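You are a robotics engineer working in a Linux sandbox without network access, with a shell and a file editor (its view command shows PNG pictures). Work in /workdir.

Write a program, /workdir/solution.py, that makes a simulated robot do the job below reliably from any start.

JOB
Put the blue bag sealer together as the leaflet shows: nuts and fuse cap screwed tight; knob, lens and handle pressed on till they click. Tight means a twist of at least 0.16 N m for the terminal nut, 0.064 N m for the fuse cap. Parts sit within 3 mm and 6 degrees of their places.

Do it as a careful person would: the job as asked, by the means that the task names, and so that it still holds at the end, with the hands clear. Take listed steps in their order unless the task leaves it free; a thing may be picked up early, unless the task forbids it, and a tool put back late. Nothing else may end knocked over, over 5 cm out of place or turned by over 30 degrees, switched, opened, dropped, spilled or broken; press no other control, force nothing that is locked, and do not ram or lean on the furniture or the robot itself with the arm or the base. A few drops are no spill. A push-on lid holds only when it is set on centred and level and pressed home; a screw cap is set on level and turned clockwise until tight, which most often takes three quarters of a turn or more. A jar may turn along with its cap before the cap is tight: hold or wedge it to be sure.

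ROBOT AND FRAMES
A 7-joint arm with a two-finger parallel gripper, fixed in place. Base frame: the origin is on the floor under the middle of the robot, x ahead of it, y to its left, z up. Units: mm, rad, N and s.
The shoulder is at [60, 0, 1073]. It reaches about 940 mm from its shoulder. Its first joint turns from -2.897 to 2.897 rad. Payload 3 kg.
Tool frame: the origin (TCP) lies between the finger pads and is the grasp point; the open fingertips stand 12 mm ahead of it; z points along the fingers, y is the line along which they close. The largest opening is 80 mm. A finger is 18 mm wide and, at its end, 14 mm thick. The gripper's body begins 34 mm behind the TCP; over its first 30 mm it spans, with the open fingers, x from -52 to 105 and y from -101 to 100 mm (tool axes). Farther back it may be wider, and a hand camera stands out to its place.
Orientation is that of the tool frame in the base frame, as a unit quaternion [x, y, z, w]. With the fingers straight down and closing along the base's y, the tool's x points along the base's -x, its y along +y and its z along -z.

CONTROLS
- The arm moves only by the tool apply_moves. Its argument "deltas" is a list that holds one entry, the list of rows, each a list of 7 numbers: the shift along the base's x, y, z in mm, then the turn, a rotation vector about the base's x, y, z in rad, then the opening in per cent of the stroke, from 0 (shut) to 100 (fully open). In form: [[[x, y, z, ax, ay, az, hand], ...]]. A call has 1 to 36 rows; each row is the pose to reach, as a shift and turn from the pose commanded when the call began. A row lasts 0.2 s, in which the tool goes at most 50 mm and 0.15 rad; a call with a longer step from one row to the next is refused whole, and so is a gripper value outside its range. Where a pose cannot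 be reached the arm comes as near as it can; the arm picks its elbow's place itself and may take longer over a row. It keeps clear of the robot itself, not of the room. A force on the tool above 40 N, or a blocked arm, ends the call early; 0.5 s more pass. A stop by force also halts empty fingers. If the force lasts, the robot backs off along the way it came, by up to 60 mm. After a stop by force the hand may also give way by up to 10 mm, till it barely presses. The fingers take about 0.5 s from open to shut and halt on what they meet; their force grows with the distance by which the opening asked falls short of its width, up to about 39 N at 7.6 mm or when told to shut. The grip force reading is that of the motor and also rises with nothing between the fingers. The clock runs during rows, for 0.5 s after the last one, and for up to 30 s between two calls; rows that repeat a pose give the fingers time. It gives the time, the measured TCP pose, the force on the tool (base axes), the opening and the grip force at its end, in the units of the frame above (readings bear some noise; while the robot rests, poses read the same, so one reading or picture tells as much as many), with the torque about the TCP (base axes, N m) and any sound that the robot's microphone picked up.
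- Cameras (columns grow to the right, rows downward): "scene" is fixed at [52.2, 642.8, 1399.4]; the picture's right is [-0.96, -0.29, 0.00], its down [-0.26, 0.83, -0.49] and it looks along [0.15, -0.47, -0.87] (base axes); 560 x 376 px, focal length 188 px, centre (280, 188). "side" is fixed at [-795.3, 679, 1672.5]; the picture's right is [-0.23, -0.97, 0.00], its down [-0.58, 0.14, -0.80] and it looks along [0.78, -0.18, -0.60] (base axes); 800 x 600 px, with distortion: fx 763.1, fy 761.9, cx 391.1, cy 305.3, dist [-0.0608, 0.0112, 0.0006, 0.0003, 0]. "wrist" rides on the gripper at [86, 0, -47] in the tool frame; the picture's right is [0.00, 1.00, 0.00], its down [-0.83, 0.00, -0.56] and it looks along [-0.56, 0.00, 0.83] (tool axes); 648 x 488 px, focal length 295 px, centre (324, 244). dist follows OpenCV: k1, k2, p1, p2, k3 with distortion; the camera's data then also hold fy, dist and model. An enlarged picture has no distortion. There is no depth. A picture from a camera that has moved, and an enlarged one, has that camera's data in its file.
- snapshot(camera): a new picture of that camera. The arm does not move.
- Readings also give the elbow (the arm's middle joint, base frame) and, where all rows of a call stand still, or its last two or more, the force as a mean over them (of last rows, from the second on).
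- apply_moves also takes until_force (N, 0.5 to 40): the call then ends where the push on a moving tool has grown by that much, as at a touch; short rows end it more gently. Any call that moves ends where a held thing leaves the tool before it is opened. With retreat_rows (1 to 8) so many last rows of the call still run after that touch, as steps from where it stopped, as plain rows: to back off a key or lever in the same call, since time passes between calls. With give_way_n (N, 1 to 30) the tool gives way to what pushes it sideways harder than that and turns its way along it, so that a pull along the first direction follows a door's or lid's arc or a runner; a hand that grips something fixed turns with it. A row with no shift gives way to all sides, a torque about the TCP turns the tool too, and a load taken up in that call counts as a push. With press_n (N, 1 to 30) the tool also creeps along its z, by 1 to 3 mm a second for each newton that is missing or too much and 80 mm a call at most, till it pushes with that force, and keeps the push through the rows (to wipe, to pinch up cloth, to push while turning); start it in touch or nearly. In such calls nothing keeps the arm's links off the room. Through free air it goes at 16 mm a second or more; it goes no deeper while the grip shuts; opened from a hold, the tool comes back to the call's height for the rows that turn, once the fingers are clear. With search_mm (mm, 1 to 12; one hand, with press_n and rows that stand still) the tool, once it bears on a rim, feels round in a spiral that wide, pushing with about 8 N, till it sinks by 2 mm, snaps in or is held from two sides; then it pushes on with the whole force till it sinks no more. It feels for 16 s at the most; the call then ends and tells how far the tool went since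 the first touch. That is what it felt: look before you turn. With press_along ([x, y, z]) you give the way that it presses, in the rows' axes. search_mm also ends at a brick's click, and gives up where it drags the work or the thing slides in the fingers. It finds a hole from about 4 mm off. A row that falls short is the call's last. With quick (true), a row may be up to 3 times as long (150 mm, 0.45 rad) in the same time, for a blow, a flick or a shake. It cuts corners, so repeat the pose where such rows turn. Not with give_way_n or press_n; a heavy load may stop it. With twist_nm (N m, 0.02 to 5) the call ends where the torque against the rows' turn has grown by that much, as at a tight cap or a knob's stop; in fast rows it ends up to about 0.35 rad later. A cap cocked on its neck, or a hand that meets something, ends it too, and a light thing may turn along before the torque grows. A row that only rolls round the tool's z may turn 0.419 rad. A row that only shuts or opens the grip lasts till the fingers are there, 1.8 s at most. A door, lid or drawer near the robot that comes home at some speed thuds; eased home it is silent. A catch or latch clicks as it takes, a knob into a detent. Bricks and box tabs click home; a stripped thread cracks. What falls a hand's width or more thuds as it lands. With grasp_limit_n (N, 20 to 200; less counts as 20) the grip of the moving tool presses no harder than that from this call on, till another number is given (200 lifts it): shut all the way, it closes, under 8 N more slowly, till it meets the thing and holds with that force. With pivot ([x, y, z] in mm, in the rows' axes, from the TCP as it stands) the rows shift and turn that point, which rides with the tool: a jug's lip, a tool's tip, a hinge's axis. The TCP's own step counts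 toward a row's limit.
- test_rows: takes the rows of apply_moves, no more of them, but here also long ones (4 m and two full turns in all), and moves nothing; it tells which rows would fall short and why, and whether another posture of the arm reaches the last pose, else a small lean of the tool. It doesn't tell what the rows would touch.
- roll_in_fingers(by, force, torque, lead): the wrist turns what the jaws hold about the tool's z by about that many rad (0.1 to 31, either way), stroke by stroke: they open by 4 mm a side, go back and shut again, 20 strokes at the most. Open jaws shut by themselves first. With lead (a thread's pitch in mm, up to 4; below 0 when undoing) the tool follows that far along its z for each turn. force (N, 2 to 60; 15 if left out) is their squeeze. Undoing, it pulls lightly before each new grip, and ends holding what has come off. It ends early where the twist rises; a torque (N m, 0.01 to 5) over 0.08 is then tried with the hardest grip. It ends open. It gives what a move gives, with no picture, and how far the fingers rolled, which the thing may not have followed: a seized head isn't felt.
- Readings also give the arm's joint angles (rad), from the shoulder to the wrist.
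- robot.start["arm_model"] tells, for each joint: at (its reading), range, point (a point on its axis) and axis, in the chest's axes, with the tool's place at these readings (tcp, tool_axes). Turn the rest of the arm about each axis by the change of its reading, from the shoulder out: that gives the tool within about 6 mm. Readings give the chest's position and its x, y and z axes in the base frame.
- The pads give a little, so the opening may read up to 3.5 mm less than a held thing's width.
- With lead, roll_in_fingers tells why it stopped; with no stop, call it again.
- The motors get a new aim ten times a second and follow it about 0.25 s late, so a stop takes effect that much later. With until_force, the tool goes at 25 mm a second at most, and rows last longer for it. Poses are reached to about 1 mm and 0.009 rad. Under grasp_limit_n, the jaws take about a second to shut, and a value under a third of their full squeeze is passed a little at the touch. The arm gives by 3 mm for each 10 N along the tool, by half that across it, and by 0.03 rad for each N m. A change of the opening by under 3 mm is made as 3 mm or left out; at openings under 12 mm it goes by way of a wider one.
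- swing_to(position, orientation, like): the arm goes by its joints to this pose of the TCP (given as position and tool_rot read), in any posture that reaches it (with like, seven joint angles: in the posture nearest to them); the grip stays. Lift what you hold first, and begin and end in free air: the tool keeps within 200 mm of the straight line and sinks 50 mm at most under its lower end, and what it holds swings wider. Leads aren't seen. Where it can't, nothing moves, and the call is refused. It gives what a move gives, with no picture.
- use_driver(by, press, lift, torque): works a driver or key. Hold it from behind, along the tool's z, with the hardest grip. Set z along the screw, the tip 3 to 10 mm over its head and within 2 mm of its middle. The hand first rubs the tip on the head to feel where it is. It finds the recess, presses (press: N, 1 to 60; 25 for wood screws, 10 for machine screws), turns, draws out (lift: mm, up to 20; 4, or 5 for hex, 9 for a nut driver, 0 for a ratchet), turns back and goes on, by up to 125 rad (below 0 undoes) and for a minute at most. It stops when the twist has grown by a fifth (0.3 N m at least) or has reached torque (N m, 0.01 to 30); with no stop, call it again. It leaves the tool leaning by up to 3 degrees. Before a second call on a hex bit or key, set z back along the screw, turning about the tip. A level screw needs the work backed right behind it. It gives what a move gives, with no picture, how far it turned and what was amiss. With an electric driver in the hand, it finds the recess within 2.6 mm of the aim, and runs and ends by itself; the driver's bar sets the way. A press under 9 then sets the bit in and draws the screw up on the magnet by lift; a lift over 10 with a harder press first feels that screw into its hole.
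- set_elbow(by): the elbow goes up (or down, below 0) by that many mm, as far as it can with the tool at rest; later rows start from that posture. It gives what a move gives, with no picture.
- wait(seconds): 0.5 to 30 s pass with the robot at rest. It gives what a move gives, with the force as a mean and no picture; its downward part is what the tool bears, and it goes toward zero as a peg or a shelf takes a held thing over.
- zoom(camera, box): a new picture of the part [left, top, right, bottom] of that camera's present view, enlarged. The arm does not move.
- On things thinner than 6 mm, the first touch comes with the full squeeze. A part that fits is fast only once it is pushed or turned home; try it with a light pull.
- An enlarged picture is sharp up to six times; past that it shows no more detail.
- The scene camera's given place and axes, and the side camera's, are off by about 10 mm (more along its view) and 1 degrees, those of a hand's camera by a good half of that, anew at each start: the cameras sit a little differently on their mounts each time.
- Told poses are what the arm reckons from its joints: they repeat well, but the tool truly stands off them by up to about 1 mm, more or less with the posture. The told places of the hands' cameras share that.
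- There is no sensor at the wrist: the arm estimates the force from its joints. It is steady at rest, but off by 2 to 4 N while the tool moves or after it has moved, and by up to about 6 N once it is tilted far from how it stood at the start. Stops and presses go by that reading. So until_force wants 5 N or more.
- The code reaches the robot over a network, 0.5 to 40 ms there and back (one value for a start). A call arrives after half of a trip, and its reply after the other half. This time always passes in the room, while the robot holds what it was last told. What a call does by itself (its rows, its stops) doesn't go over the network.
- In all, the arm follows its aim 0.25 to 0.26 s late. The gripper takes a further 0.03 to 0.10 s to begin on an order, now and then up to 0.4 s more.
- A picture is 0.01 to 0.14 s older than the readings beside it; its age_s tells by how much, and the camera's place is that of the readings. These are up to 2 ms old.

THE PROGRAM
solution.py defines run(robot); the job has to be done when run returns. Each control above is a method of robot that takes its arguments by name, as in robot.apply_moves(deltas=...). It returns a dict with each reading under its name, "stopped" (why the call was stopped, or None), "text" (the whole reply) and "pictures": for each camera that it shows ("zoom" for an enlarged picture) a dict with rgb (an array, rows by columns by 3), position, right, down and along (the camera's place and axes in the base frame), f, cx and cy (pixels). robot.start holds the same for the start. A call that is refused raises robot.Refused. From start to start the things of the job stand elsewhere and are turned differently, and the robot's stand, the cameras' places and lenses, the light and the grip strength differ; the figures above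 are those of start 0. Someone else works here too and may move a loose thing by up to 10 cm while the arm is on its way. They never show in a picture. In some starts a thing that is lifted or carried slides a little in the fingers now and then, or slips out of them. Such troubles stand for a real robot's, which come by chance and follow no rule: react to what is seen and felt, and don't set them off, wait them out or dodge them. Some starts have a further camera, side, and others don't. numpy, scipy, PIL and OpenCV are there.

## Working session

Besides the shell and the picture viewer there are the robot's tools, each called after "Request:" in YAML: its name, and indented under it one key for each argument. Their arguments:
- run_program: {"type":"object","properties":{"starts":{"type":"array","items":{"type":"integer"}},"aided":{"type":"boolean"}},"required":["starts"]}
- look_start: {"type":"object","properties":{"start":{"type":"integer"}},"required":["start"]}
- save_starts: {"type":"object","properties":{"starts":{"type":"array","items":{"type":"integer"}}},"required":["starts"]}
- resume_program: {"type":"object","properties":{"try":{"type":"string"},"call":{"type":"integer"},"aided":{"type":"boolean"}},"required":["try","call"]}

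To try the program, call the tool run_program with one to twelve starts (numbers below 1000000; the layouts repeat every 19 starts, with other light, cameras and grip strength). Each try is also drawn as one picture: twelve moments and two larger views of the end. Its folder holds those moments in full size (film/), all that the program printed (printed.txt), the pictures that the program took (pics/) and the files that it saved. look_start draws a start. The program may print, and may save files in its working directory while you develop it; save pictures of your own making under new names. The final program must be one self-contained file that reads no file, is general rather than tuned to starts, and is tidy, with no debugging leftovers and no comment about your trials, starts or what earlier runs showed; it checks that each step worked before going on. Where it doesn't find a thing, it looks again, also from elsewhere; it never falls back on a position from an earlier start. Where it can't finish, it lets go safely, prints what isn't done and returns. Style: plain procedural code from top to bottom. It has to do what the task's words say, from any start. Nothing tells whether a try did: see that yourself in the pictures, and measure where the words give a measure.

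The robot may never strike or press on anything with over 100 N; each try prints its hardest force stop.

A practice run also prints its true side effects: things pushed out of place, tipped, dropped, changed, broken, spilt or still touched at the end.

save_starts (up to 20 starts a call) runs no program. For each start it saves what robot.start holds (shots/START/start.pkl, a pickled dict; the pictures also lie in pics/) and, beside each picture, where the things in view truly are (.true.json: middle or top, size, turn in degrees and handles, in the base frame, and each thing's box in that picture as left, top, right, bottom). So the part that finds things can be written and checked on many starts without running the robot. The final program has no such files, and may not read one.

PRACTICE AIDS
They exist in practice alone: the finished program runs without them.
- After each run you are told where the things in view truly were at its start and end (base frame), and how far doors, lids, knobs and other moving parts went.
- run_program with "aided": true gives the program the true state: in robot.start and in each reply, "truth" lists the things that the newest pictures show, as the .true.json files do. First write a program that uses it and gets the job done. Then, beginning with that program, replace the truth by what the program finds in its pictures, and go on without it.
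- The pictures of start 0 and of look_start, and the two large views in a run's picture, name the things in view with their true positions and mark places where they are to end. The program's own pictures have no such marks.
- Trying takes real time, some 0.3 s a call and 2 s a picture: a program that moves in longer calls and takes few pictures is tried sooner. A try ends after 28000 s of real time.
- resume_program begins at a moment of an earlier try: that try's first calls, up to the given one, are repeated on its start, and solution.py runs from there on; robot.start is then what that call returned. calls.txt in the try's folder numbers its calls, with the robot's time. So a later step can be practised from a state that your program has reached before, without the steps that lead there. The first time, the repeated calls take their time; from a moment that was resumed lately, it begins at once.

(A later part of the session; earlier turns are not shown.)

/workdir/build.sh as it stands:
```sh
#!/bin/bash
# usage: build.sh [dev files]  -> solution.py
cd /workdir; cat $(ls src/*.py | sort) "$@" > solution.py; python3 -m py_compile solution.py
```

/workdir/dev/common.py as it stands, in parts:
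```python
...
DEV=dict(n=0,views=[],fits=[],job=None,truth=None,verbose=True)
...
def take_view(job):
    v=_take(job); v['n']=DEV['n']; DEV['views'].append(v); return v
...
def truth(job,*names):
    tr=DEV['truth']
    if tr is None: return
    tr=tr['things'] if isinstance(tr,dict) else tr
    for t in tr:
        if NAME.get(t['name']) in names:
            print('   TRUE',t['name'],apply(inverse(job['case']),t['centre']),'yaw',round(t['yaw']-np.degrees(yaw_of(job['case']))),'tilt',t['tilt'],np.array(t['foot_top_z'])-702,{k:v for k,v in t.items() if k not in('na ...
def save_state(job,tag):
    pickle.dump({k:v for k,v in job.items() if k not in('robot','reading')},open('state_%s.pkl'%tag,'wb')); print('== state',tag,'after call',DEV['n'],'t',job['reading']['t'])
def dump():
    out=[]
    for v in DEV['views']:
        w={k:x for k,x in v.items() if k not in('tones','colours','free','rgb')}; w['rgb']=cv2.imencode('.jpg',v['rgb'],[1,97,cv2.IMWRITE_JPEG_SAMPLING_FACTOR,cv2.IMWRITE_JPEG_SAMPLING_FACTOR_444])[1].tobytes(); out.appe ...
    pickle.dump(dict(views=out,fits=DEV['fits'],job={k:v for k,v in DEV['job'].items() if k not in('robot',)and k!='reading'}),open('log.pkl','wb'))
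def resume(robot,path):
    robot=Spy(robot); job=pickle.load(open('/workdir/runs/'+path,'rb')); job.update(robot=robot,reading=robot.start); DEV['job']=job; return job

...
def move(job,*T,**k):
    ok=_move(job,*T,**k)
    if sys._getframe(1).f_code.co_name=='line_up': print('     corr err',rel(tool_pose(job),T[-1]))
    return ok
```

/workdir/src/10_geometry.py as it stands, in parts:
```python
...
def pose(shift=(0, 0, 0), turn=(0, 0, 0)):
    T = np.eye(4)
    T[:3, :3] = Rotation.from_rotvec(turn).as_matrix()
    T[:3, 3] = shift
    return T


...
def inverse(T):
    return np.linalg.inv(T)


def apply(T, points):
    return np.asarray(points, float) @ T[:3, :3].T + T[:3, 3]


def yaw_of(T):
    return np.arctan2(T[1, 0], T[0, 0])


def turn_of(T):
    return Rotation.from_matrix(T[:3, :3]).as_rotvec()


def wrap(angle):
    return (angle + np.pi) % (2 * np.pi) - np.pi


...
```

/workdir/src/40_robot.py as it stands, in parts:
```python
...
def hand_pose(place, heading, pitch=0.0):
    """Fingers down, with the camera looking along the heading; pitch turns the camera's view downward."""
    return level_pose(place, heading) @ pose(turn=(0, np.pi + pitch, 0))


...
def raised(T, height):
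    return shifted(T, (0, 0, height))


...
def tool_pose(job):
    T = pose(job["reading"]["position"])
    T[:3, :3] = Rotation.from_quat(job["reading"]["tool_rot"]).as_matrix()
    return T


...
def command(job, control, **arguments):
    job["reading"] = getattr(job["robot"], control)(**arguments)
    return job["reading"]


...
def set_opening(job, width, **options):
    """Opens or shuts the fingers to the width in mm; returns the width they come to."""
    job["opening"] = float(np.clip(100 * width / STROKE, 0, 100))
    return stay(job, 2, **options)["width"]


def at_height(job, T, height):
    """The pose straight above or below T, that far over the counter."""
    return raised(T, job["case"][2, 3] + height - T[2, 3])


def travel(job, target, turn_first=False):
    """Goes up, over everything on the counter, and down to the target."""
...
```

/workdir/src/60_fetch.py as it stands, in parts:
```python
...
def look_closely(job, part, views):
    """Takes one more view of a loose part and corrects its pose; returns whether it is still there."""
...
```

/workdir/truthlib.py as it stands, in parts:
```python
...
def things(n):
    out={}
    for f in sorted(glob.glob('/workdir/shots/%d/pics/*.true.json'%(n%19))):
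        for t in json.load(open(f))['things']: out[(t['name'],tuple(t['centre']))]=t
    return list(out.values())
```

View /workdir/runs/010_start0/film.png

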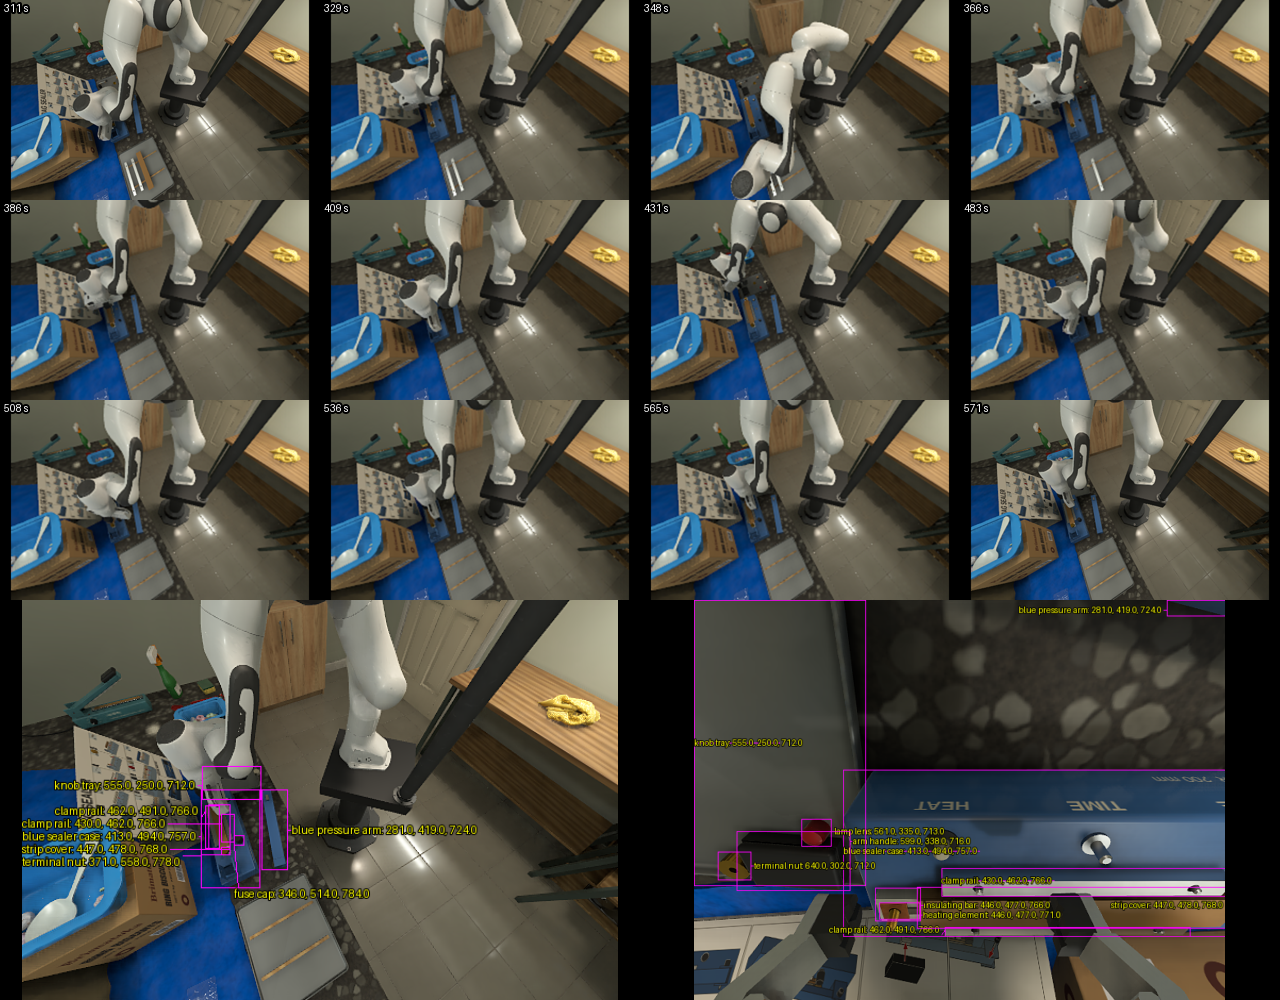

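```bash
cd /workdir && ls runs/010_start0/pics | grep png | tr '\n' ' '; echo; grep -n "timer knob" -A40 runs/010_start0/printed.txt | head -90; cat mont.py
```

```text
145_wrist.png 147_wrist.png 155_wrist.png 157_wrist.png 159_wrist.png 161_wrist.png 164_wrist.png 168_wrist.png 170_wrist.png 172_wrist.png 180_wrist.png 182_wrist.png 184_wrist.png 186_wrist.png 189_wrist.png 194_wrist.png 196_wrist.png 198_wrist.png 205_wrist.png 207_wrist.png 209_wrist.png 212_wrist.png 215_wrist.png 219_wrist.png 221_wrist.png 223_wrist.png 231_wrist.png 233_wrist.png 235_wrist.png 237_wrist.png 240_wrist.png 244_wrist.png 246_wrist.png 248_wrist.png 256_wrist.png 258_wrist.png 260_wrist.png 262_wrist.png 265_wrist.png 268_wrist.png 270_wrist.png 275_wrist.png 277_wrist.png 279_wrist.png 286_wrist.png 288_wrist.png 290_wrist.png 292_wrist.png 295_wrist.png 297_wrist.png 300_wrist.png 302_wrist.png 304_wrist.png 306_wrist.png 310_wrist.png 312_wrist.png 315_wrist.png 317_wrist.png 319_wrist.png 321_wrist.png 324_wrist.png 326_wrist.png 328_wrist.png 330_wrist.png 333_wrist.png 335_wrist.png 339_wrist.png 
105:## timer knob
106-  #130 apply {'until_force': 8.0} [ 285.18 -159.84   25.27] F [-1.8, -1.4, 2.7] M [0.32, -0.23, 0.22] w 35.3 | stopped in row 7: the force on the tool changed by as much as was asked; the commanded pose now lies on the row's line, as far along as the tool got
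107-  #131 apply {'until_force': 8.0} [ 285.31 -159.41   25.07] F [-3.7, -2.0, 7.4] M [0.22, -0.26, 0.12] w 35.0 | 
108-  gripped True 23.8
109-  #134 apply {} [ 169.31 -102.06  159.59] F [0.8, -0.7, -0.4] M [0.32, -0.01, 0.04] w 0.0 | heard: thud stopped in row 8: the held thing left the tool; the commanded pose is now the measured one
110-   held#135 knob 0.29 [0.44 1.94 0.48] [-1. -0. -0.] case 0.71 [0.16 0.31 0.66] [0. 0. 1.]
111-     corr err [-0.05  0.12  0.09] [-3. -1. -6.]
112-   held#137 knob 0.15 [0.27 0.25 0.16] [-1. -0.  0.] case 0.72 [-0.12 -0.16 -0.78] [ 0. -0.  0.]
113-     corr err [ 0.37 -0.22 -0.53] [-2.  1.  7.]
114-   held#139 knob 0.20 [ 0.1  -0.09  0.1 ] [-1. -0. -0.] case 0.72 [0.2  0.04 0.06] [-0. -0. -0.]
115-     corr err [-0.42  0.17  0.24] [ 7. -1. -1.]
116-   held#141 knob 0.22 [-1.07 -0.43  0.05] [-0. -0. -0.] case 0.74 [0.08 0.23 0.07] [0. 0. 0.]
117-     corr err [0.32 0.4  0.33] [ 5. -1. -1.]
118:   TRUE timer knob [ 231.8  -171.54   12.77] yaw -115 tilt 1 [ 5. 22.] {}
119-  #143 apply {'until_force': 6} [ 34.65 -36.93  85.32] F [-1.3, -0.8, 1.4] M [0.21, -0.14, 0.26] w 0.0 | stopped in row 8: the force on the tool changed by as much as was asked; the commanded pose now lies on the row's line, as far along as the tool got
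120:   TRUE timer knob [ 231.8  -171.54   12.77] yaw -115 tilt 1 [ 5. 22.] {}
121-  #145 apply {'press_n': 10} [ 34.64 -36.79  85.22] F [-3.5, -3.6, 10.4] M [0.17, -0.1, 0.27] w 0.0 | 
122:   TRUE timer knob [ 231.8  -171.54   12.77] yaw -115 tilt 1 [ 5. 22.] {}
123-  #147 apply {'press_n': 15} [ 34.64 -36.65  85.22] F [-4.8, -5.0, 14.7] M [0.15, -0.1, 0.26] w 0.0 | 
124:   TRUE timer knob [ 231.8  -171.54   12.77] yaw -115 tilt 1 [ 5. 22.] {}
125-  #149 apply {'press_n': 20} [ 34.57 -36.72  85.22] F [-3.8, -5.6, 18.4] M [0.14, -0.11, 0.27] w 0.0 | 
126:   TRUE timer knob [ 231.8  -171.54   12.77] yaw -115 tilt 1 [ 5. 22.] {}
127-  #151 apply {'press_n': 25} [ 34.64 -36.65  85.22] F [-5.4, -8.1, 25.3] M [0.13, -0.11, 0.26] w 0.0 | 
128:   TRUE timer knob [ 231.8  -171.54   12.77] yaw -115 tilt 1 [ 5. 22.] {}
129-  #153 apply {'press_n': 30} [ 34.64 -36.65  85.22] F [-6.6, -9.4, 30.0] M [0.09, -0.09, 0.24] w 0.0 | 
130:   TRUE timer knob [ 231.8  -171.54   12.77] yaw -115 tilt 1 [ 5. 22.] {}
131-case 0.69 [-0.11 -0.36 -0.08] [ 0.  0. -1.]
132-  result 0.16 [  2.72   2.94 -11.26] [-0.  0.  0.]
133:   TRUE timer knob [ 232.   -171.05   12.88] yaw -115 tilt 1 [ 5. 22.] {}
134-## lamp lens
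135-  gripped False 79.9
136-   held#163 lens 0.23 [2.4  0.71 0.  ] [ 0.  1. -0.] case 0.74 [ 0.47 -0.05 -0.27] [ 0. -0. -1.]
137-     corr err [ 0.14 -0.2  -0.4 ] [ 3. -3.  2.]
138-   held#165 lens 0.21 [ 1.88 -1.76 -0.61] [1. 0. 0.] case 0.73 [-0.41 -0.02  0.26] [ 0. -0.  1.]
139-     corr err [-0.23  0.33 -0.42] [ 2.  4. -6.]
140-   held#167 lens 0.15 [ 2.06  0.06 -0.32] [-0.  0. -0.] case 0.69 [-0.31  0.17  0.08] [ 0. -0. -0.]
141-     corr err [-0.2  -0.07  0.68] [-4. -8.  5.]
142-   held#169 lens 0.20 [ 1.9  -0.95 -0.49] [ 0. -0.  0.] case 0.72 [ 0.44 -0.25 -0.08] [ 0. -0.  0.]
143-     corr err [ 0.19 -0.28  0.05] [-0.  4.  2.]
144-   TRUE lamp lens [217.15   0.43  10.86] yaw 197 tilt 0 [ 4. 19.] {}
145-  #171 apply {'until_force': 6} [108.36 -31.26  81.54] F [-1.0, -1.7, 1.6] M [0.29, -0.12, 0.37] w 79.9 | 
146-   TRUE lamp lens [217.15   0.43  10.86] yaw 197 tilt 0 [ 4. 19.] {}
147-  #173 apply {'press_n': 10} [108.37 -31.54  72.34] F [-1.5, -0.4, 3.9] M [0.26, -0.15, 0.25] w 79.9 | 
148-   TRUE lamp lens [217.15   0.43  10.86] yaw 197 tilt 0 [ 4. 19.] {}
149-  #175 apply {'press_n': 15} [108.34 -30.83  72.24] F [-2.4, -0.2, 12.4] M [0.22, -0.25, 0.25] w 79.9 | 
150-   TRUE lamp lens [217.15   0.43  10.86] yaw 197 tilt 0 [ 4. 19.] {}
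151-  #177 apply {'press_n': 20} [108.49 -30.97  72.24] F [-5.5, -2.7, 21.9] M [0.17, -0.17, 0.24] w 79.9 | 
152-   TRUE lamp lens [217.15   0.43  10.86] yaw 197 tilt 0 [ 4. 19.] {}
153-  #179 apply {'press_n': 25} [108.49 -30.97  72.24] F [-6.2, -3.4, 24.2] M [0.16, -0.17, 0.24] w 79.9 | 
154-   TRUE lamp lens [217.15   0.43  10.86] yaw 197 tilt 0 [ 4. 19.] {}
155-  #181 apply {'press_n': 30} [108.49 -30.97  72.24] F [-8.1, -5.6, 31.3] M [0.15, -0.11, 0.23] w 79.9 | 
156-   TRUE lamp lens [217.15   0.43  10.86] yaw 197 tilt 0 [ 4. 19.] {}
157-case 0.70 [-0.22  0.27 -0.22] [ 0. -0. -0.]
158-  result 0.03 [-0.27 -2.16 -8.55] [ 0. -0. -0.]
159-   TRUE lamp lens [217.38   0.2   11.04] yaw 197 tilt 0 [ 4. 19.] {}
160-== state 11 after call 186 t 570.7
import sys
from PIL import Image, ImageDraw
def mont(files,out='/tmp/m.png',cols=2,w=None):
    ims=[Image.open(f).convert('RGB') if isinstance(f,str) else Image.fromarray(f) for f in files]
    if w: ims=[m.resize((w,int(m.height*w/m.width)),Image.LANCZOS) for m in ims]
    W=max(m.width for m in ims);H=max(m.height for m in ims)
    M=Image.new('RGB',(W*cols,H*((len(ims)+cols-1)//cols)))
    for i,m in enumerate(ims):
        if isinstance(files[i],str): ImageDraw.Draw(m).text((3,3),files[i].split('/')[-1],fill=(255,255,0))
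        M.paste(m,((i%cols)*W,(i//cols)*H))
    M.save(out)
if __name__=='__main__':
    mont(sys.argv[3:],cols=int(sys.argv[1]),w=int(sys.argv[2]) or None)
```

```bash
cd /workdir && cat runs/010_start0/calls.txt | sed -n 240,262p | cut -c1-220; P=runs/010_start0/pics; ./py mont.py 2 0 $P/275_wrist.png $P/277_wrist.png $P/279_wrist.png $P/286_wrist.png
```

```text
240 506.7 s apply_moves
241 508.4 s apply_moves
242 509.7 s apply_moves
243 509.7 s snapshot
244 513.0 s apply_moves
245 513.0 s snapshot
246 514.4 s apply_moves
247 514.4 s snapshot
248 515.7 s apply_moves
249 517.8 s apply_moves
250 518.7 s apply_moves
251 519.8 s apply_moves
252 521.3 s apply_moves
253 523.3 s apply_moves
254 523.3 s snapshot
255 527.5 s apply_moves
256 527.5 s snapshot
257 528.5 s apply_moves
258 528.5 s snapshot
259 529.6 s apply_moves
260 529.6 s snapshot
261 530.6 s apply_moves
262 532.8 s apply_moves
```

View /tmp/m.png

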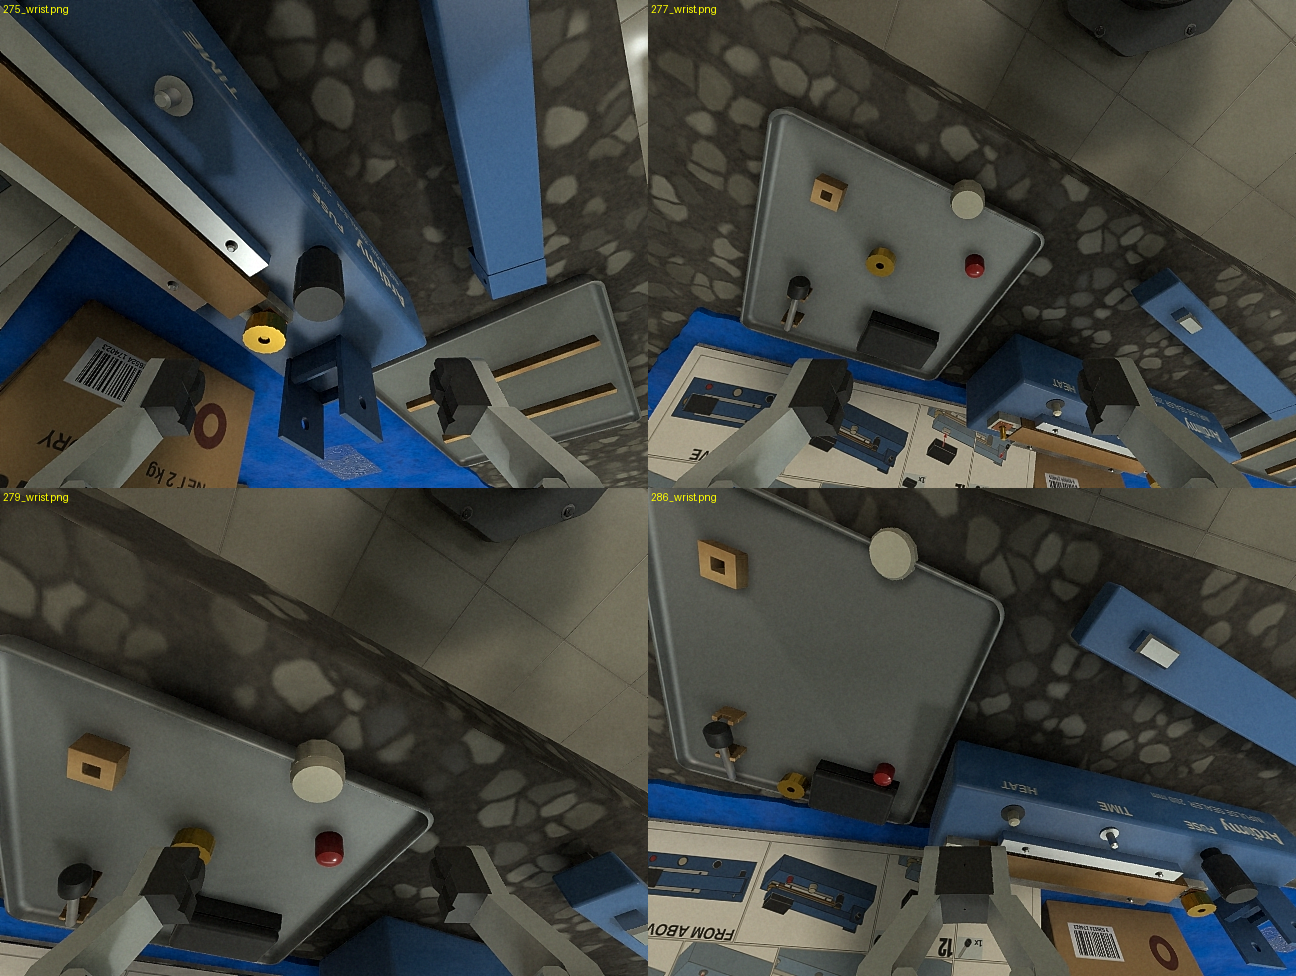

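```bash
cd /workdir && cat truthlib.py && cat > scratch/rim.py <<'E'
import numpy as np
from truthlib import things
for n in range(19):
    T=things(n)
    T=T if isinstance(T,list) else list(T.values())
    tr=[t for t in T if t['name']=='knob tray']
    if not tr: print(n,'no tray'); continue
    tr=tr[0]; a=np.radians(tr['yaw']); R=np.array([[np.cos(a),np.sin(a)],[-np.sin(a),np.cos(a)]])
    out=[]
    for t in T:
        if t['name'] in('terminal nut','fuse cap','timer knob','lamp lens','arm handle','hinge pin','ceramic fuse'):
            p=R@(np.array(t['centre'][:2])-tr['centre'][:2])
            d=np.max(np.abs(p)-np.array(tr['size'][:2])/2)
            r={'arm handle':36,'hinge pin':30}.get(t['name'],t['size'][0]/2)
            if d>-r-6: out.append('%s d=%.0f z=%s tilt=%s'%(t['name'].split()[-1],d,(np.array(t['foot_top_z'])-702).tolist(),t['tilt']))
    print(n,tr['size'],'tilt',tr['tilt'],np.array(tr['foot_top_z'])-702,' | '.join(out))
E
./py scratch/rim.py
```

```text
import json,glob,numpy as np
def things(n):
    out={}
    for f in sorted(glob.glob('/workdir/shots/%d/pics/*.true.json'%(n%19))):
        for t in json.load(open(f))['things']: out[(t['name'],tuple(t['centre']))]=t
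    return list(out.values())
0 [210.0, 230.0, 20.0] tilt 0 [ 0. 20.] knob d=-1 z=[5.0, 22.0] tilt=0
1 no tray
2 [210.0, 230.0, 20.0] tilt 0 [ 0. 20.] cap d=-14 z=[4.0, 31.0] tilt=0 | handle d=-35 z=[4.0, 23.0] tilt=0
3 no tray
4 no tray
5 [210.0, 230.0, 20.0] tilt 0 [ 0. 20.] lens d=-12 z=[4.0, 19.0] tilt=0
6 [210.0, 230.0, 20.0] tilt 0 [ 0. 20.] nut d=14 z=[0.0, 13.0] tilt=0
7 [210.0, 230.0, 20.0] tilt 0 [ 0. 20.] lens d=11 z=[0.0, 15.0] tilt=0
8 no tray
9 [210.0, 230.0, 20.0] tilt 0 [ 0. 20.] cap d=-17 z=[4.0, 31.0] tilt=0 | lens d=10 z=[0.0, 15.0] tilt=0
10 no tray
11 no tray
12 no tray
13 [210.0, 230.0, 20.0] tilt 0 [ 0. 20.] 
14 [210.0, 230.0, 20.0] tilt 0 [ 0. 20.] lens d=-12 z=[4.0, 19.0] tilt=0
15 no tray
16 no tray
17 no tray
18 [210.0, 230.0, 20.0] tilt 0 [ 0. 20.] lens d=-11 z=[4.0, 19.0] tilt=0
```

```bash
cd /workdir && cat > dev/exp4.py <<'E'

def run(robot):
    job=resume(robot,'010_start0/state_9.pkl'); P=job['parts']; part=P[9]; DEV['all']=True
    print([(t['name'],t['pose'] is not None) for t in job['things']])
    try:
        views=[]
        job['opening']=100.
        grip=inverse(part['pose'])@hand_pose(part['pose'][:3,3]+(0,0,14),yaw_of(job['case'])+np.pi)
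        travel(job,at_height(job,part['pose']@grip,160)); look_closely(job,part,views); truth(job,'knob','tray')
        t=[t for t in DEV['truth'] if t['name']=='knob tray'][0]
        h=np.radians(t['yaw']); h+=np.pi/2*np.round(wrap(yaw_of(job['case'])+np.pi-h)/(np.pi/2))
        hand=hand_pose(part['pose'][:3,3]+(0,0,14),h)
        move(job,raised(hand,45)); look_closely(job,part,views)
        job['robot'].zoom(camera='wrist',box=[244,180,404,300])
        hand=hand_pose(part['pose'][:3,3]+(0,0,14),h); job['opening']=35/.8
        move(job,raised(hand,28),pace=8); move(job,hand,pace=5,until_force=8); set_opening(job,0); save_state(job,'k')
        take_view(job); truth(job,'knob','tray')
        for dz in (3,3,4,5,5,10,10):
            move(job,raised(tool_pose(job),dz),pace=2); take_view(job); truth(job,'knob','tray')
    finally: dump()
E
./build.sh dev/common.py dev/exp4.py
```

```text
(no output)
```

Request:
resume_program:
  try: "010_start0"
  call: 243
  aided: true

```text
start 0: the program ran to its end; ended at 529 s after 23 calls; force stops 0; side effects: sealer knob is still touched; sealer knob does not stay where it was left; picture: runs/011_start0/film.png
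truly, at the start (base frame, mm): blue sealer case middle [415.0, 491.0, 757.0], turned -47.0 degrees; insulating bar middle [45.0, 660.0, 718.0], turned -46.0 degrees; heating element middle [75.0, 689.0, 715.0], turned -46.0 degrees; clamp rail middle [139.0, 750.0, 718.0], turned -46.0 degrees; clamp rail middle [168.0, 778.0, 718.0], turned -46.0 degrees; strip cover middle [107.0, 720.0, 719.0], turned -46.0 degrees; ceramic fuse middle [584.0, 143.0, 722.0], turned -45.0 degrees; blue pressure arm middle [281.0, 419.0, 724.0], turned -58.0 degrees; hinge pin middle [672.0, 231.0, 720.0], turned -45.0 degrees; terminal nut middle [575.0, 211.0, 712.0], turned 85.0 degrees; terminal nut middle [544.0, 160.0, 712.0], turned -108.0 degrees; fuse cap middle [672.0, 279.0, 719.0], turned -53.0 degrees; timer knob middle [489.0, 176.0, 715.0], turned -154.0 degrees; lamp lens middle [502.0, 239.0, 713.0], turned 150.0 degrees; arm handle middle [605.0, 308.0, 716.0], turned -45.0 degrees; knob tray middle [591.0, 235.0, 712.0], turned -45.0 degrees
truly, at the end (base frame, mm): blue sealer case middle [414.0, 494.0, 757.0], turned -47.0 degrees; insulating bar middle [447.0, 476.0, 766.0], turned -47.0 degrees; heating element middle [446.0, 476.0, 771.0], turned -47.0 degrees; clamp rail middle [430.0, 461.0, 766.0], turned -48.0 degrees; clamp rail middle [461.0, 491.0, 766.0], turned -47.0 degrees; strip cover middle [446.0, 477.0, 768.0], turned -47.0 degrees; ceramic fuse middle [346.0, 513.0, 778.0], turned -62.0 degrees; blue pressure arm middle [281.0, 419.0, 724.0], turned -58.0 degrees; hinge pin middle [670.0, 233.0, 738.0], turned -45.0 degrees; terminal nut middle [573.0, 212.0, 742.0], turned 86.0 degrees; terminal nut middle [371.0, 557.0, 778.0],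 turned -122.0 degrees; fuse cap middle [346.0, 514.0, 784.0], turned -3.0 degrees; timer knob middle [488.0, 176.0, 755.0], turned -153.0 degrees; lamp lens middle [500.0, 238.0, 754.0], turned 151.0 degrees; arm handle middle [602.0, 310.0, 746.0], turned -44.0 degrees; knob tray middle [588.0, 236.0, 741.0], turned -44.0 degrees
True), ('lens', True), ('arm', True), ('pin', True), ('handle', True)]
  #1 apply {} [ 285.91 -160.44  159.57] F [-0.8, -1.5, 1.2] M [0.29, -0.05, -0.06] w 79.9 | 
   TRUE timer knob [ 285.01 -160.9    12.67] yaw -107 tilt 0 [ 5. 22.] {}
   TRUE knob tray [311.43 -45.17   9.77] yaw 2 tilt 0 [ 0. 20.] {}
  #3 apply {} [ 284.36 -160.05   63.77] F [-1.3, -2.6, 0.7] M [0.47, -0.34, 0.01] w 79.9 | 
  #6 apply {} [ 285.82 -159.63   47.07] F [-2.8, 0.1, 0.9] M [0.25, -0.41, 0.08] w 35.3 | 
  #7 apply {'until_force': 8} [ 285.29 -160.89   18.57] F [-0.9, 0.9, 0.0] M [0.0, -0.03, 0.19] w 35.3 | 
  #8 apply {} [ 285.22 -160.83   18.67] F [-0.9, 0.0, -0.3] M [0.06, -0.14, 0.12] w 23.4 | 
== state k after call 8 t 519.7
   TRUE timer knob [ 285.01 -160.9    12.67] yaw -107 tilt 0 [ 5. 22.] {}
   TRUE knob tray [312.16 -45.85   9.77] yaw 2 tilt 0 [ 0. 20.] {}
  #10 apply {} [ 284.88 -161.05   20.97] F [-1.0, 1.0, -3.4] M [-0.08, -0.14, 0.01] w 23.4 | 
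   TRUE timer knob [ 285.01 -160.9    15.67] yaw -107 tilt 0 [ 7. 24.] {}
   TRUE knob tray [311.49 -46.59  10.76] yaw 2 tilt 1 [ 0. 22.] {}
  #12 apply {} [ 285.01 -160.91   23.87] F [-1.0, 1.1, -4.0] M [-0.28, 0.0, -0.11] w 23.4 | 
   TRUE timer knob [ 285.01 -160.9    17.67] yaw -107 tilt 1 [10. 27.] {}
   TRUE knob tray [311.49 -46.59  12.76] yaw 2 tilt 1 [ 0. 25.] {}
  #14 apply {} [ 285.09 -160.98   27.67] F [-0.5, 1.4, -4.3] M [-0.09, 0.16, -0.13] w 23.4 | 
   TRUE timer knob [ 285.01 -160.91   21.67] yaw -107 tilt 1 [13. 31.] {}
   TRUE knob tray [311.49 -46.59  14.76] yaw 2 tilt 2 [ 0. 30.] {}
  #16 apply {} [ 285.46 -161.33   33.37] F [0.4, -0.5, -4.8] M [0.16, 0.29, -0.08] w 23.4 | 
   TRUE timer knob [ 285.75 -161.59   27.67] yaw -106 tilt 2 [19. 37.] {}
   TRUE knob tray [310.81 -47.33  18.76] yaw 2 tilt 3 [ 0. 37.] {}
  #18 apply {} [ 285.1  -161.13   38.47] F [0.2, -0.2, -5.4] M [0.05, 0.34, -0.12] w 23.4 | 
   TRUE timer knob [ 285.02 -160.92   32.67] yaw -106 tilt 4 [23. 42.] {}
   TRUE knob tray [310.08 -46.66  21.77] yaw 2 tilt 5 [ 0. 44.] {}
  #20 apply {} [ 285.46 -161.06   48.97] F [1.5, -0.1, -4.8] M [-0.01, 0.23, -0.12] w 23.4 | 
   TRUE timer knob [ 285.02 -160.93   42.67] yaw -106 tilt 6 [33. 53.] {}
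   TRUE knob tray [308.67 -46.72  28.77] yaw 3 tilt 7 [ 1. 58.] {}
  #22 apply {} [ 285.31 -160.93   58.97] F [-0.6, 0.6, -3.0] M [0.05, 0.04, -0.05] w 23.4 | 
   TRUE timer knob [ 285.03 -160.94   52.67] yaw -106 tilt 6 [43. 64.] {}
   TRUE knob tray [308.67 -46.73  38.77] yaw 3 tilt 8 [ 9. 69.] {}
```

```bash
cd /workdir && ls runs/011_start0/pics | grep png | tr '\n' ' '; P=runs/011_start0/pics; ./py mont.py 2 0 $(ls $P/*zoom*.png) $(ls $P/*wrist.png | tail -8 | sed -n '1p;5p;8p')
```

```text
276_wrist.png 278_wrist.png 280_wrist.png 281_zoom.png 285_wrist.png 287_wrist.png 289_wrist.png 291_wrist.png 293_wrist.png 295_wrist.png 297_wrist.png 299_wrist.png 
```

View /tmp/m.png

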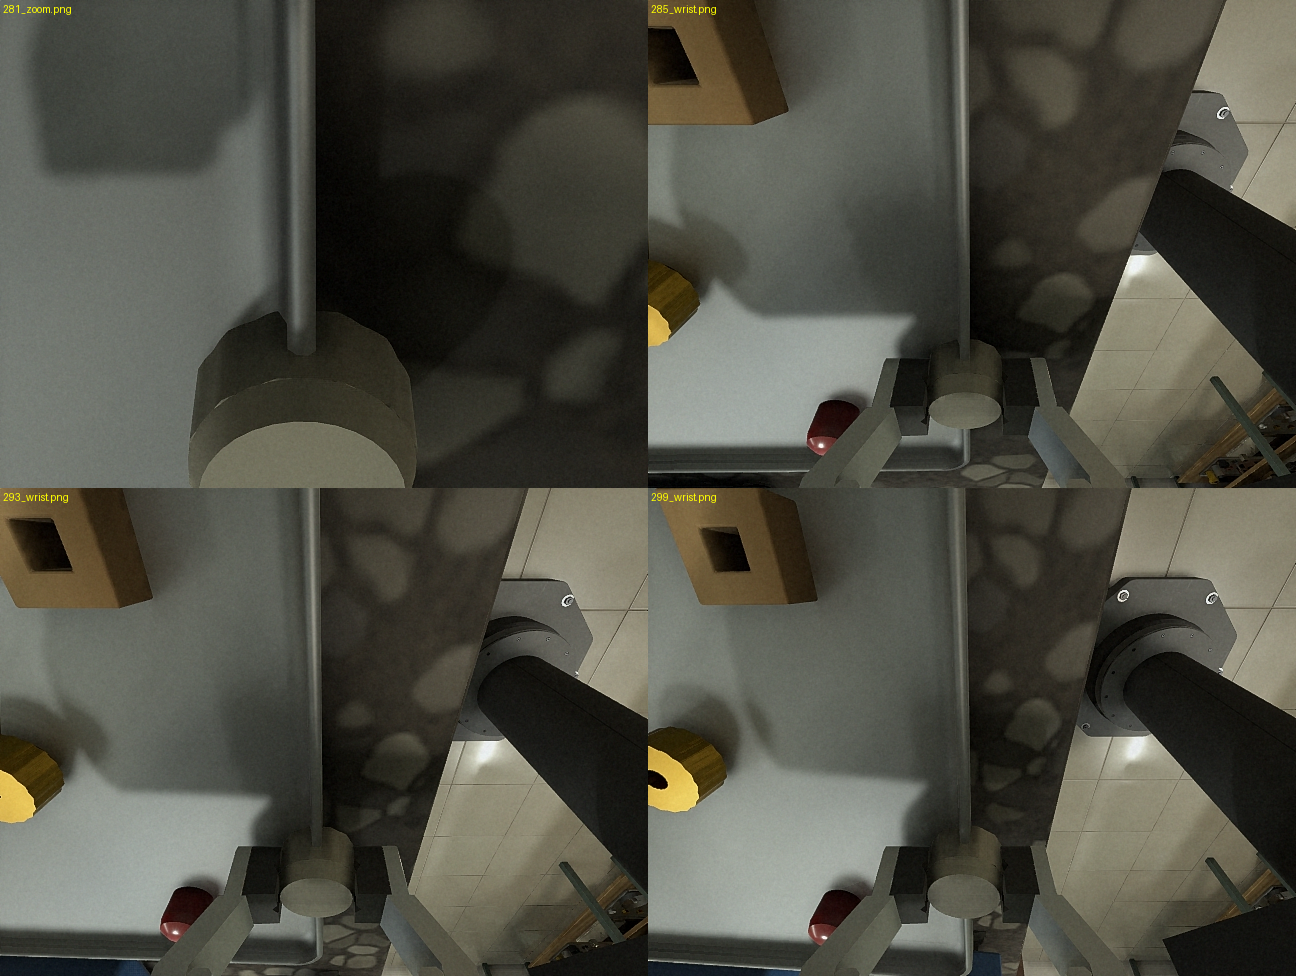

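```bash
cd /workdir && cat > dev/exp4.py <<'E'

def run(robot):
    job=resume(robot,'011_start0/state_k.pkl'); P=job['parts']; part=P[9]; DEV['all']=True
    def show(): take_view(job); truth(job,'knob','tray')
    try:
        H=tool_pose(job)
        move(job,raised(H,8),pace=2); show(); command(job,'wait',seconds=30); show(); move(job,H,pace=2); show()
        print('roll about rim')
        for a in (0.1,0.2,0.3,-0.1,-0.2,0):
            move(job,H@pose((0,0,10))@pose(turn=(a,0,0))@pose((0,0,-10)),pace=2,turn_pace=0.03); show()
        print('twist')
        for a in (0.15,0.3,0,-0.15,0):
            move(job,raised(H,-2)@pose(turn=(0,0,a)),pace=2,turn_pace=0.05); show()
    finally: dump()
E
./build.sh dev/common.py dev/exp4.py
```

```text
(no output)
```

Request:
resume_program:
  try: "011_start0"
  call: 251
  aided: true

```text
start 0: the program ran to its end; ended at 574 s after 28 calls; force stops 0; side effects: sealer knob is still touched; picture: runs/012_start0/film.png
truly, at the start (base frame, mm): blue sealer case middle [415.0, 491.0, 757.0], turned -47.0 degrees; insulating bar middle [45.0, 660.0, 718.0], turned -46.0 degrees; heating element middle [75.0, 689.0, 715.0], turned -46.0 degrees; clamp rail middle [139.0, 750.0, 718.0], turned -46.0 degrees; clamp rail middle [168.0, 778.0, 718.0], turned -46.0 degrees; strip cover middle [107.0, 720.0, 719.0], turned -46.0 degrees; ceramic fuse middle [584.0, 143.0, 722.0], turned -45.0 degrees; blue pressure arm middle [281.0, 419.0, 724.0], turned -58.0 degrees; hinge pin middle [672.0, 231.0, 720.0], turned -45.0 degrees; terminal nut middle [575.0, 211.0, 712.0], turned 85.0 degrees; terminal nut middle [544.0, 160.0, 712.0], turned -108.0 degrees; fuse cap middle [672.0, 279.0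, 719.0], turned -53.0 degrees; timer knob middle [489.0, 176.0, 715.0], turned -154.0 degrees; lamp lens middle [502.0, 239.0, 713.0], turned 150.0 degrees; arm handle middle [605.0, 308.0, 716.0], turned -45.0 degrees; knob tray middle [591.0, 235.0, 712.0], turned -45.0 degrees
truly, at the end (base frame, mm): blue sealer case middle [414.0, 494.0, 757.0], turned -47.0 degrees; insulating bar middle [447.0, 476.0, 766.0], turned -47.0 degrees; heating element middle [446.0, 476.0, 771.0], turned -47.0 degrees; clamp rail middle [430.0, 461.0, 766.0], turned -48.0 degrees; clamp rail middle [461.0, 491.0, 766.0], turned -47.0 degrees; strip cover middle [446.0, 477.0, 768.0], turned -47.0 degrees; blue pressure arm middle [281.0, 419.0, 724.0], turned -58.0 degrees; hinge pin middle [660.0, 216.0, 720.0], turned -43.0 degrees; terminal nut middle [575.0, 209.0, 712.0], turned 85.0 degrees; terminal nut middle [371.0, 557.0, 778.0], turned -122.0 degrees; fuse cap middle [346.0, 514.0, 784.0], turned -3.0 degrees; timer knob middle [488.0, 175.0, 715.0], turned -154.0 degrees; lamp lens middle [502.0, 238.0, 713.0], turned 150.0 degrees; arm handle middle [605.0, 306.0, 716.0], turned -45.0 degrees; knob tray middle [591.0, 233.0, 712.0], turned -46.0 degrees; bag sealer leaflet middle [718.0, 465.0, 841.0], turned -41.0 degrees
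11] w 23.4 | 
   TRUE timer knob [ 285.74 -161.58   13.67] yaw -106 tilt 3 [ 4. 23.] {}
   TRUE knob tray [311.49 -46.59  14.76] yaw 2 tilt 2 [ 0. 30.] {}
  #9 apply {} [ 285.15 -162.67   19.27] F [1.5, -2.3, 0.1] M [0.05, 0.5, 0.17] w 23.4 | 
   TRUE timer knob [ 285.01 -160.9    13.67] yaw -107 tilt 9 [ 3. 25.] {}
   TRUE knob tray [311.49 -46.6   25.76] yaw 2 tilt 8 [ 0. 53.] {}
  #11 apply {} [ 285.19 -163.66   19.07] F [0.9, 1.5, 3.1] M [-0.21, 0.59, -0.03] w 23.4 | 
   TRUE timer knob [ 285.74 -161.58   13.67] yaw -107 tilt 14 [ 2. 26.] {}
   TRUE knob tray [311.61 -49.44  35.76] yaw 2 tilt 13 [ 0. 73.] {}
  #13 apply {} [ 285.6  -159.68   18.67] F [-1.5, -0.8, 0.7] M [0.45, -0.53, 0.01] w 23.4 | 
   TRUE timer knob [ 285.69 -160.17   13.67] yaw -106 tilt 1 [ 5. 23.] {}
   TRUE knob tray [311.43 -45.17   9.77] yaw 2 tilt 0 [ 0. 20.] {}
  #15 apply {} [ 285.52 -157.84   20.57] F [-1.2, -1.7, 4.8] M [0.89, -0.85, -0.28] w 24.4 | 
   TRUE timer knob [ 285.63 -158.75   13.67] yaw -106 tilt 1 [ 5. 23.] {}
   TRUE knob tray [310.69 -44.5    9.77] yaw 3 tilt 0 [ 0. 20.] {}
  #17 apply {} [ 285.52 -159.61   19.37] F [0.8, 0.7, 6.6] M [0.11, -0.32, 0.12] w 23.4 | 
   TRUE timer knob [ 285.69 -160.17   13.67] yaw -106 tilt 1 [ 5. 22.] {}
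   TRUE knob tray [310.69 -44.5    9.77] yaw 3 tilt 0 [ 0. 20.] {}
twist
  #19 apply {} [ 285.06 -160.27   18.67] F [-0.1, 0.4, 12.4] M [0.28, -0.19, 0.48] w 23.8 | 
   TRUE timer knob [ 285.69 -160.17   13.67] yaw -107 tilt 1 [ 5. 22.] {}
   TRUE knob tray [311.43 -45.17   9.77] yaw 2 tilt 0 [ 0. 20.] {}
  #21 apply {} [ 285.09 -161.11   17.47] F [-0.2, 1.3, 12.1] M [0.19, -0.09, 0.51] w 24.1 | 
   TRUE timer knob [ 285.74 -161.58   13.67] yaw -107 tilt 1 [ 5. 22.] {}
   TRUE knob tray [312.9  -46.53   9.76] yaw 1 tilt 0 [ 0. 20.] {}
  #23 apply {} [ 286.44 -161.27   17.17] F [0.3, 2.6, 11.5] M [0.33, -0.07, -0.28] w 23.4 | 
   TRUE timer knob [ 285.74 -161.58   13.67] yaw -107 tilt 1 [ 5. 22.] {}
   TRUE knob tray [312.9  -46.53   9.76] yaw 1 tilt 0 [ 0. 20.] {}
  #25 apply {} [ 286.37 -161.2    17.07] F [-0.3, -2.0, 11.4] M [0.29, -0.25, -0.21] w 23.8 | 
   TRUE timer knob [ 285.74 -161.58   13.67] yaw -107 tilt 1 [ 5. 22.] {}
   TRUE knob tray [312.9  -46.53   9.76] yaw 1 tilt 0 [ 0. 20.] {}
  #27 apply {} [ 284.82 -161.41   16.77] F [-1.4, -4.2, 11.8] M [0.37, -0.09, 0.23] w 23.4 | 
   TRUE timer knob [ 285.74 -161.58   12.67] yaw -107 tilt 0 [ 5. 22.] {}
   TRUE knob tray [312.9  -46.53   9.76] yaw 1 tilt 0 [ 0. 20.] {}
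```

```bash
cd /workdir && head -14 runs/012_start0/printed.txt; cat > dev/exp4.py <<'E'

def run(robot):
    job=resume(robot,'011_start0/state_k.pkl'); P=job['parts']; part=P[9]; DEV['all']=False
    def show(tag):
        take_view(job); r=job['reading']
        k=[t for t in DEV['truth'] if t['name']=='timer knob'][0]; t=[t for t in DEV['truth'] if t['name']=='knob tray'][0]
        print(tag,'F',r['wrist_force'],'M',apply(pose(turn=turn_of(inverse(H))),r['ft_torque']),'w',r['width'],'knob',k['centre'],k['yaw'],k['tilt'],np.array(k['foot_top_z'])-702,'tray',t['centre'],t['yaw'],t['tilt'],np.array(t['foot_top_z'])-702)
    try:
        H=tool_pose(job)
        for yaw in (0.7,-0.7):
            set_opening(job,34); G=raised(H,-1)@pose(turn=(0,0,yaw)); move(job,G,until_force=8); set_opening(job,0); show('grip')
            for a in (0.1,0.2,-0.1,-0.2,0.2,-0.2,0):
                move(job,raised(H,2)@pose((0,0,8))@pose(turn=(0,a,0))@pose((0,0,-8))@pose(turn=(0,0,yaw)),pace=2,turn_pace=0.04); show(a)
    finally: dump()
E
./build.sh dev/common.py dev/exp4.py
```

```text
  #1 apply {} [ 285.07 -160.56   25.97] F [-0.7, 0.9, -5.0] M [-0.05, 0.0, 0.11] w 23.4 | 
   TRUE timer knob [ 285.01 -160.91   20.67] yaw -107 tilt 1 [12. 29.] {}
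   TRUE knob tray [310.75 -45.91  13.77] yaw 2 tilt 2 [ 0. 28.] {}
  #3 wait {'seconds': 30} [ 285.14 -160.48   25.97] F [-0.6, 1.0, -4.8] M [-0.04, -0.07, 0.12] w 23.4 | 
   TRUE timer knob [ 285.01 -160.91   20.67] yaw -107 tilt 1 [12. 29.] {}
   TRUE knob tray [310.75 -45.91  13.77] yaw 2 tilt 2 [ 0. 27.] {}
  #5 apply {} [ 285.43 -160.89   19.37] F [-0.3, 1.1, -0.9] M [0.14, -0.39, 0.24] w 23.4 | 
   TRUE timer knob [ 285.01 -160.9    13.67] yaw -106 tilt 0 [ 5. 23.] {}
   TRUE knob tray [311.49 -46.59   9.76] yaw 2 tilt 0 [ 0. 20.] {}
roll about rim
  #7 apply {} [ 285.57 -162.37   19.27] F [0.5, 0.9, -0.7] M [-0.11, 0.33, -0.11] w 23.4 | 
   TRUE timer knob [ 285.74 -161.58   13.67] yaw -106 tilt 3 [ 4. 23.] {}
   TRUE knob tray [311.49 -46.59  14.76] yaw 2 tilt 2 [ 0. 30.] {}
  #9 apply {} [ 285.15 -162.67   19.27] F [1.5, -2.3, 0.1] M [0.05, 0.5, 0.17] w 23.4 | 
```

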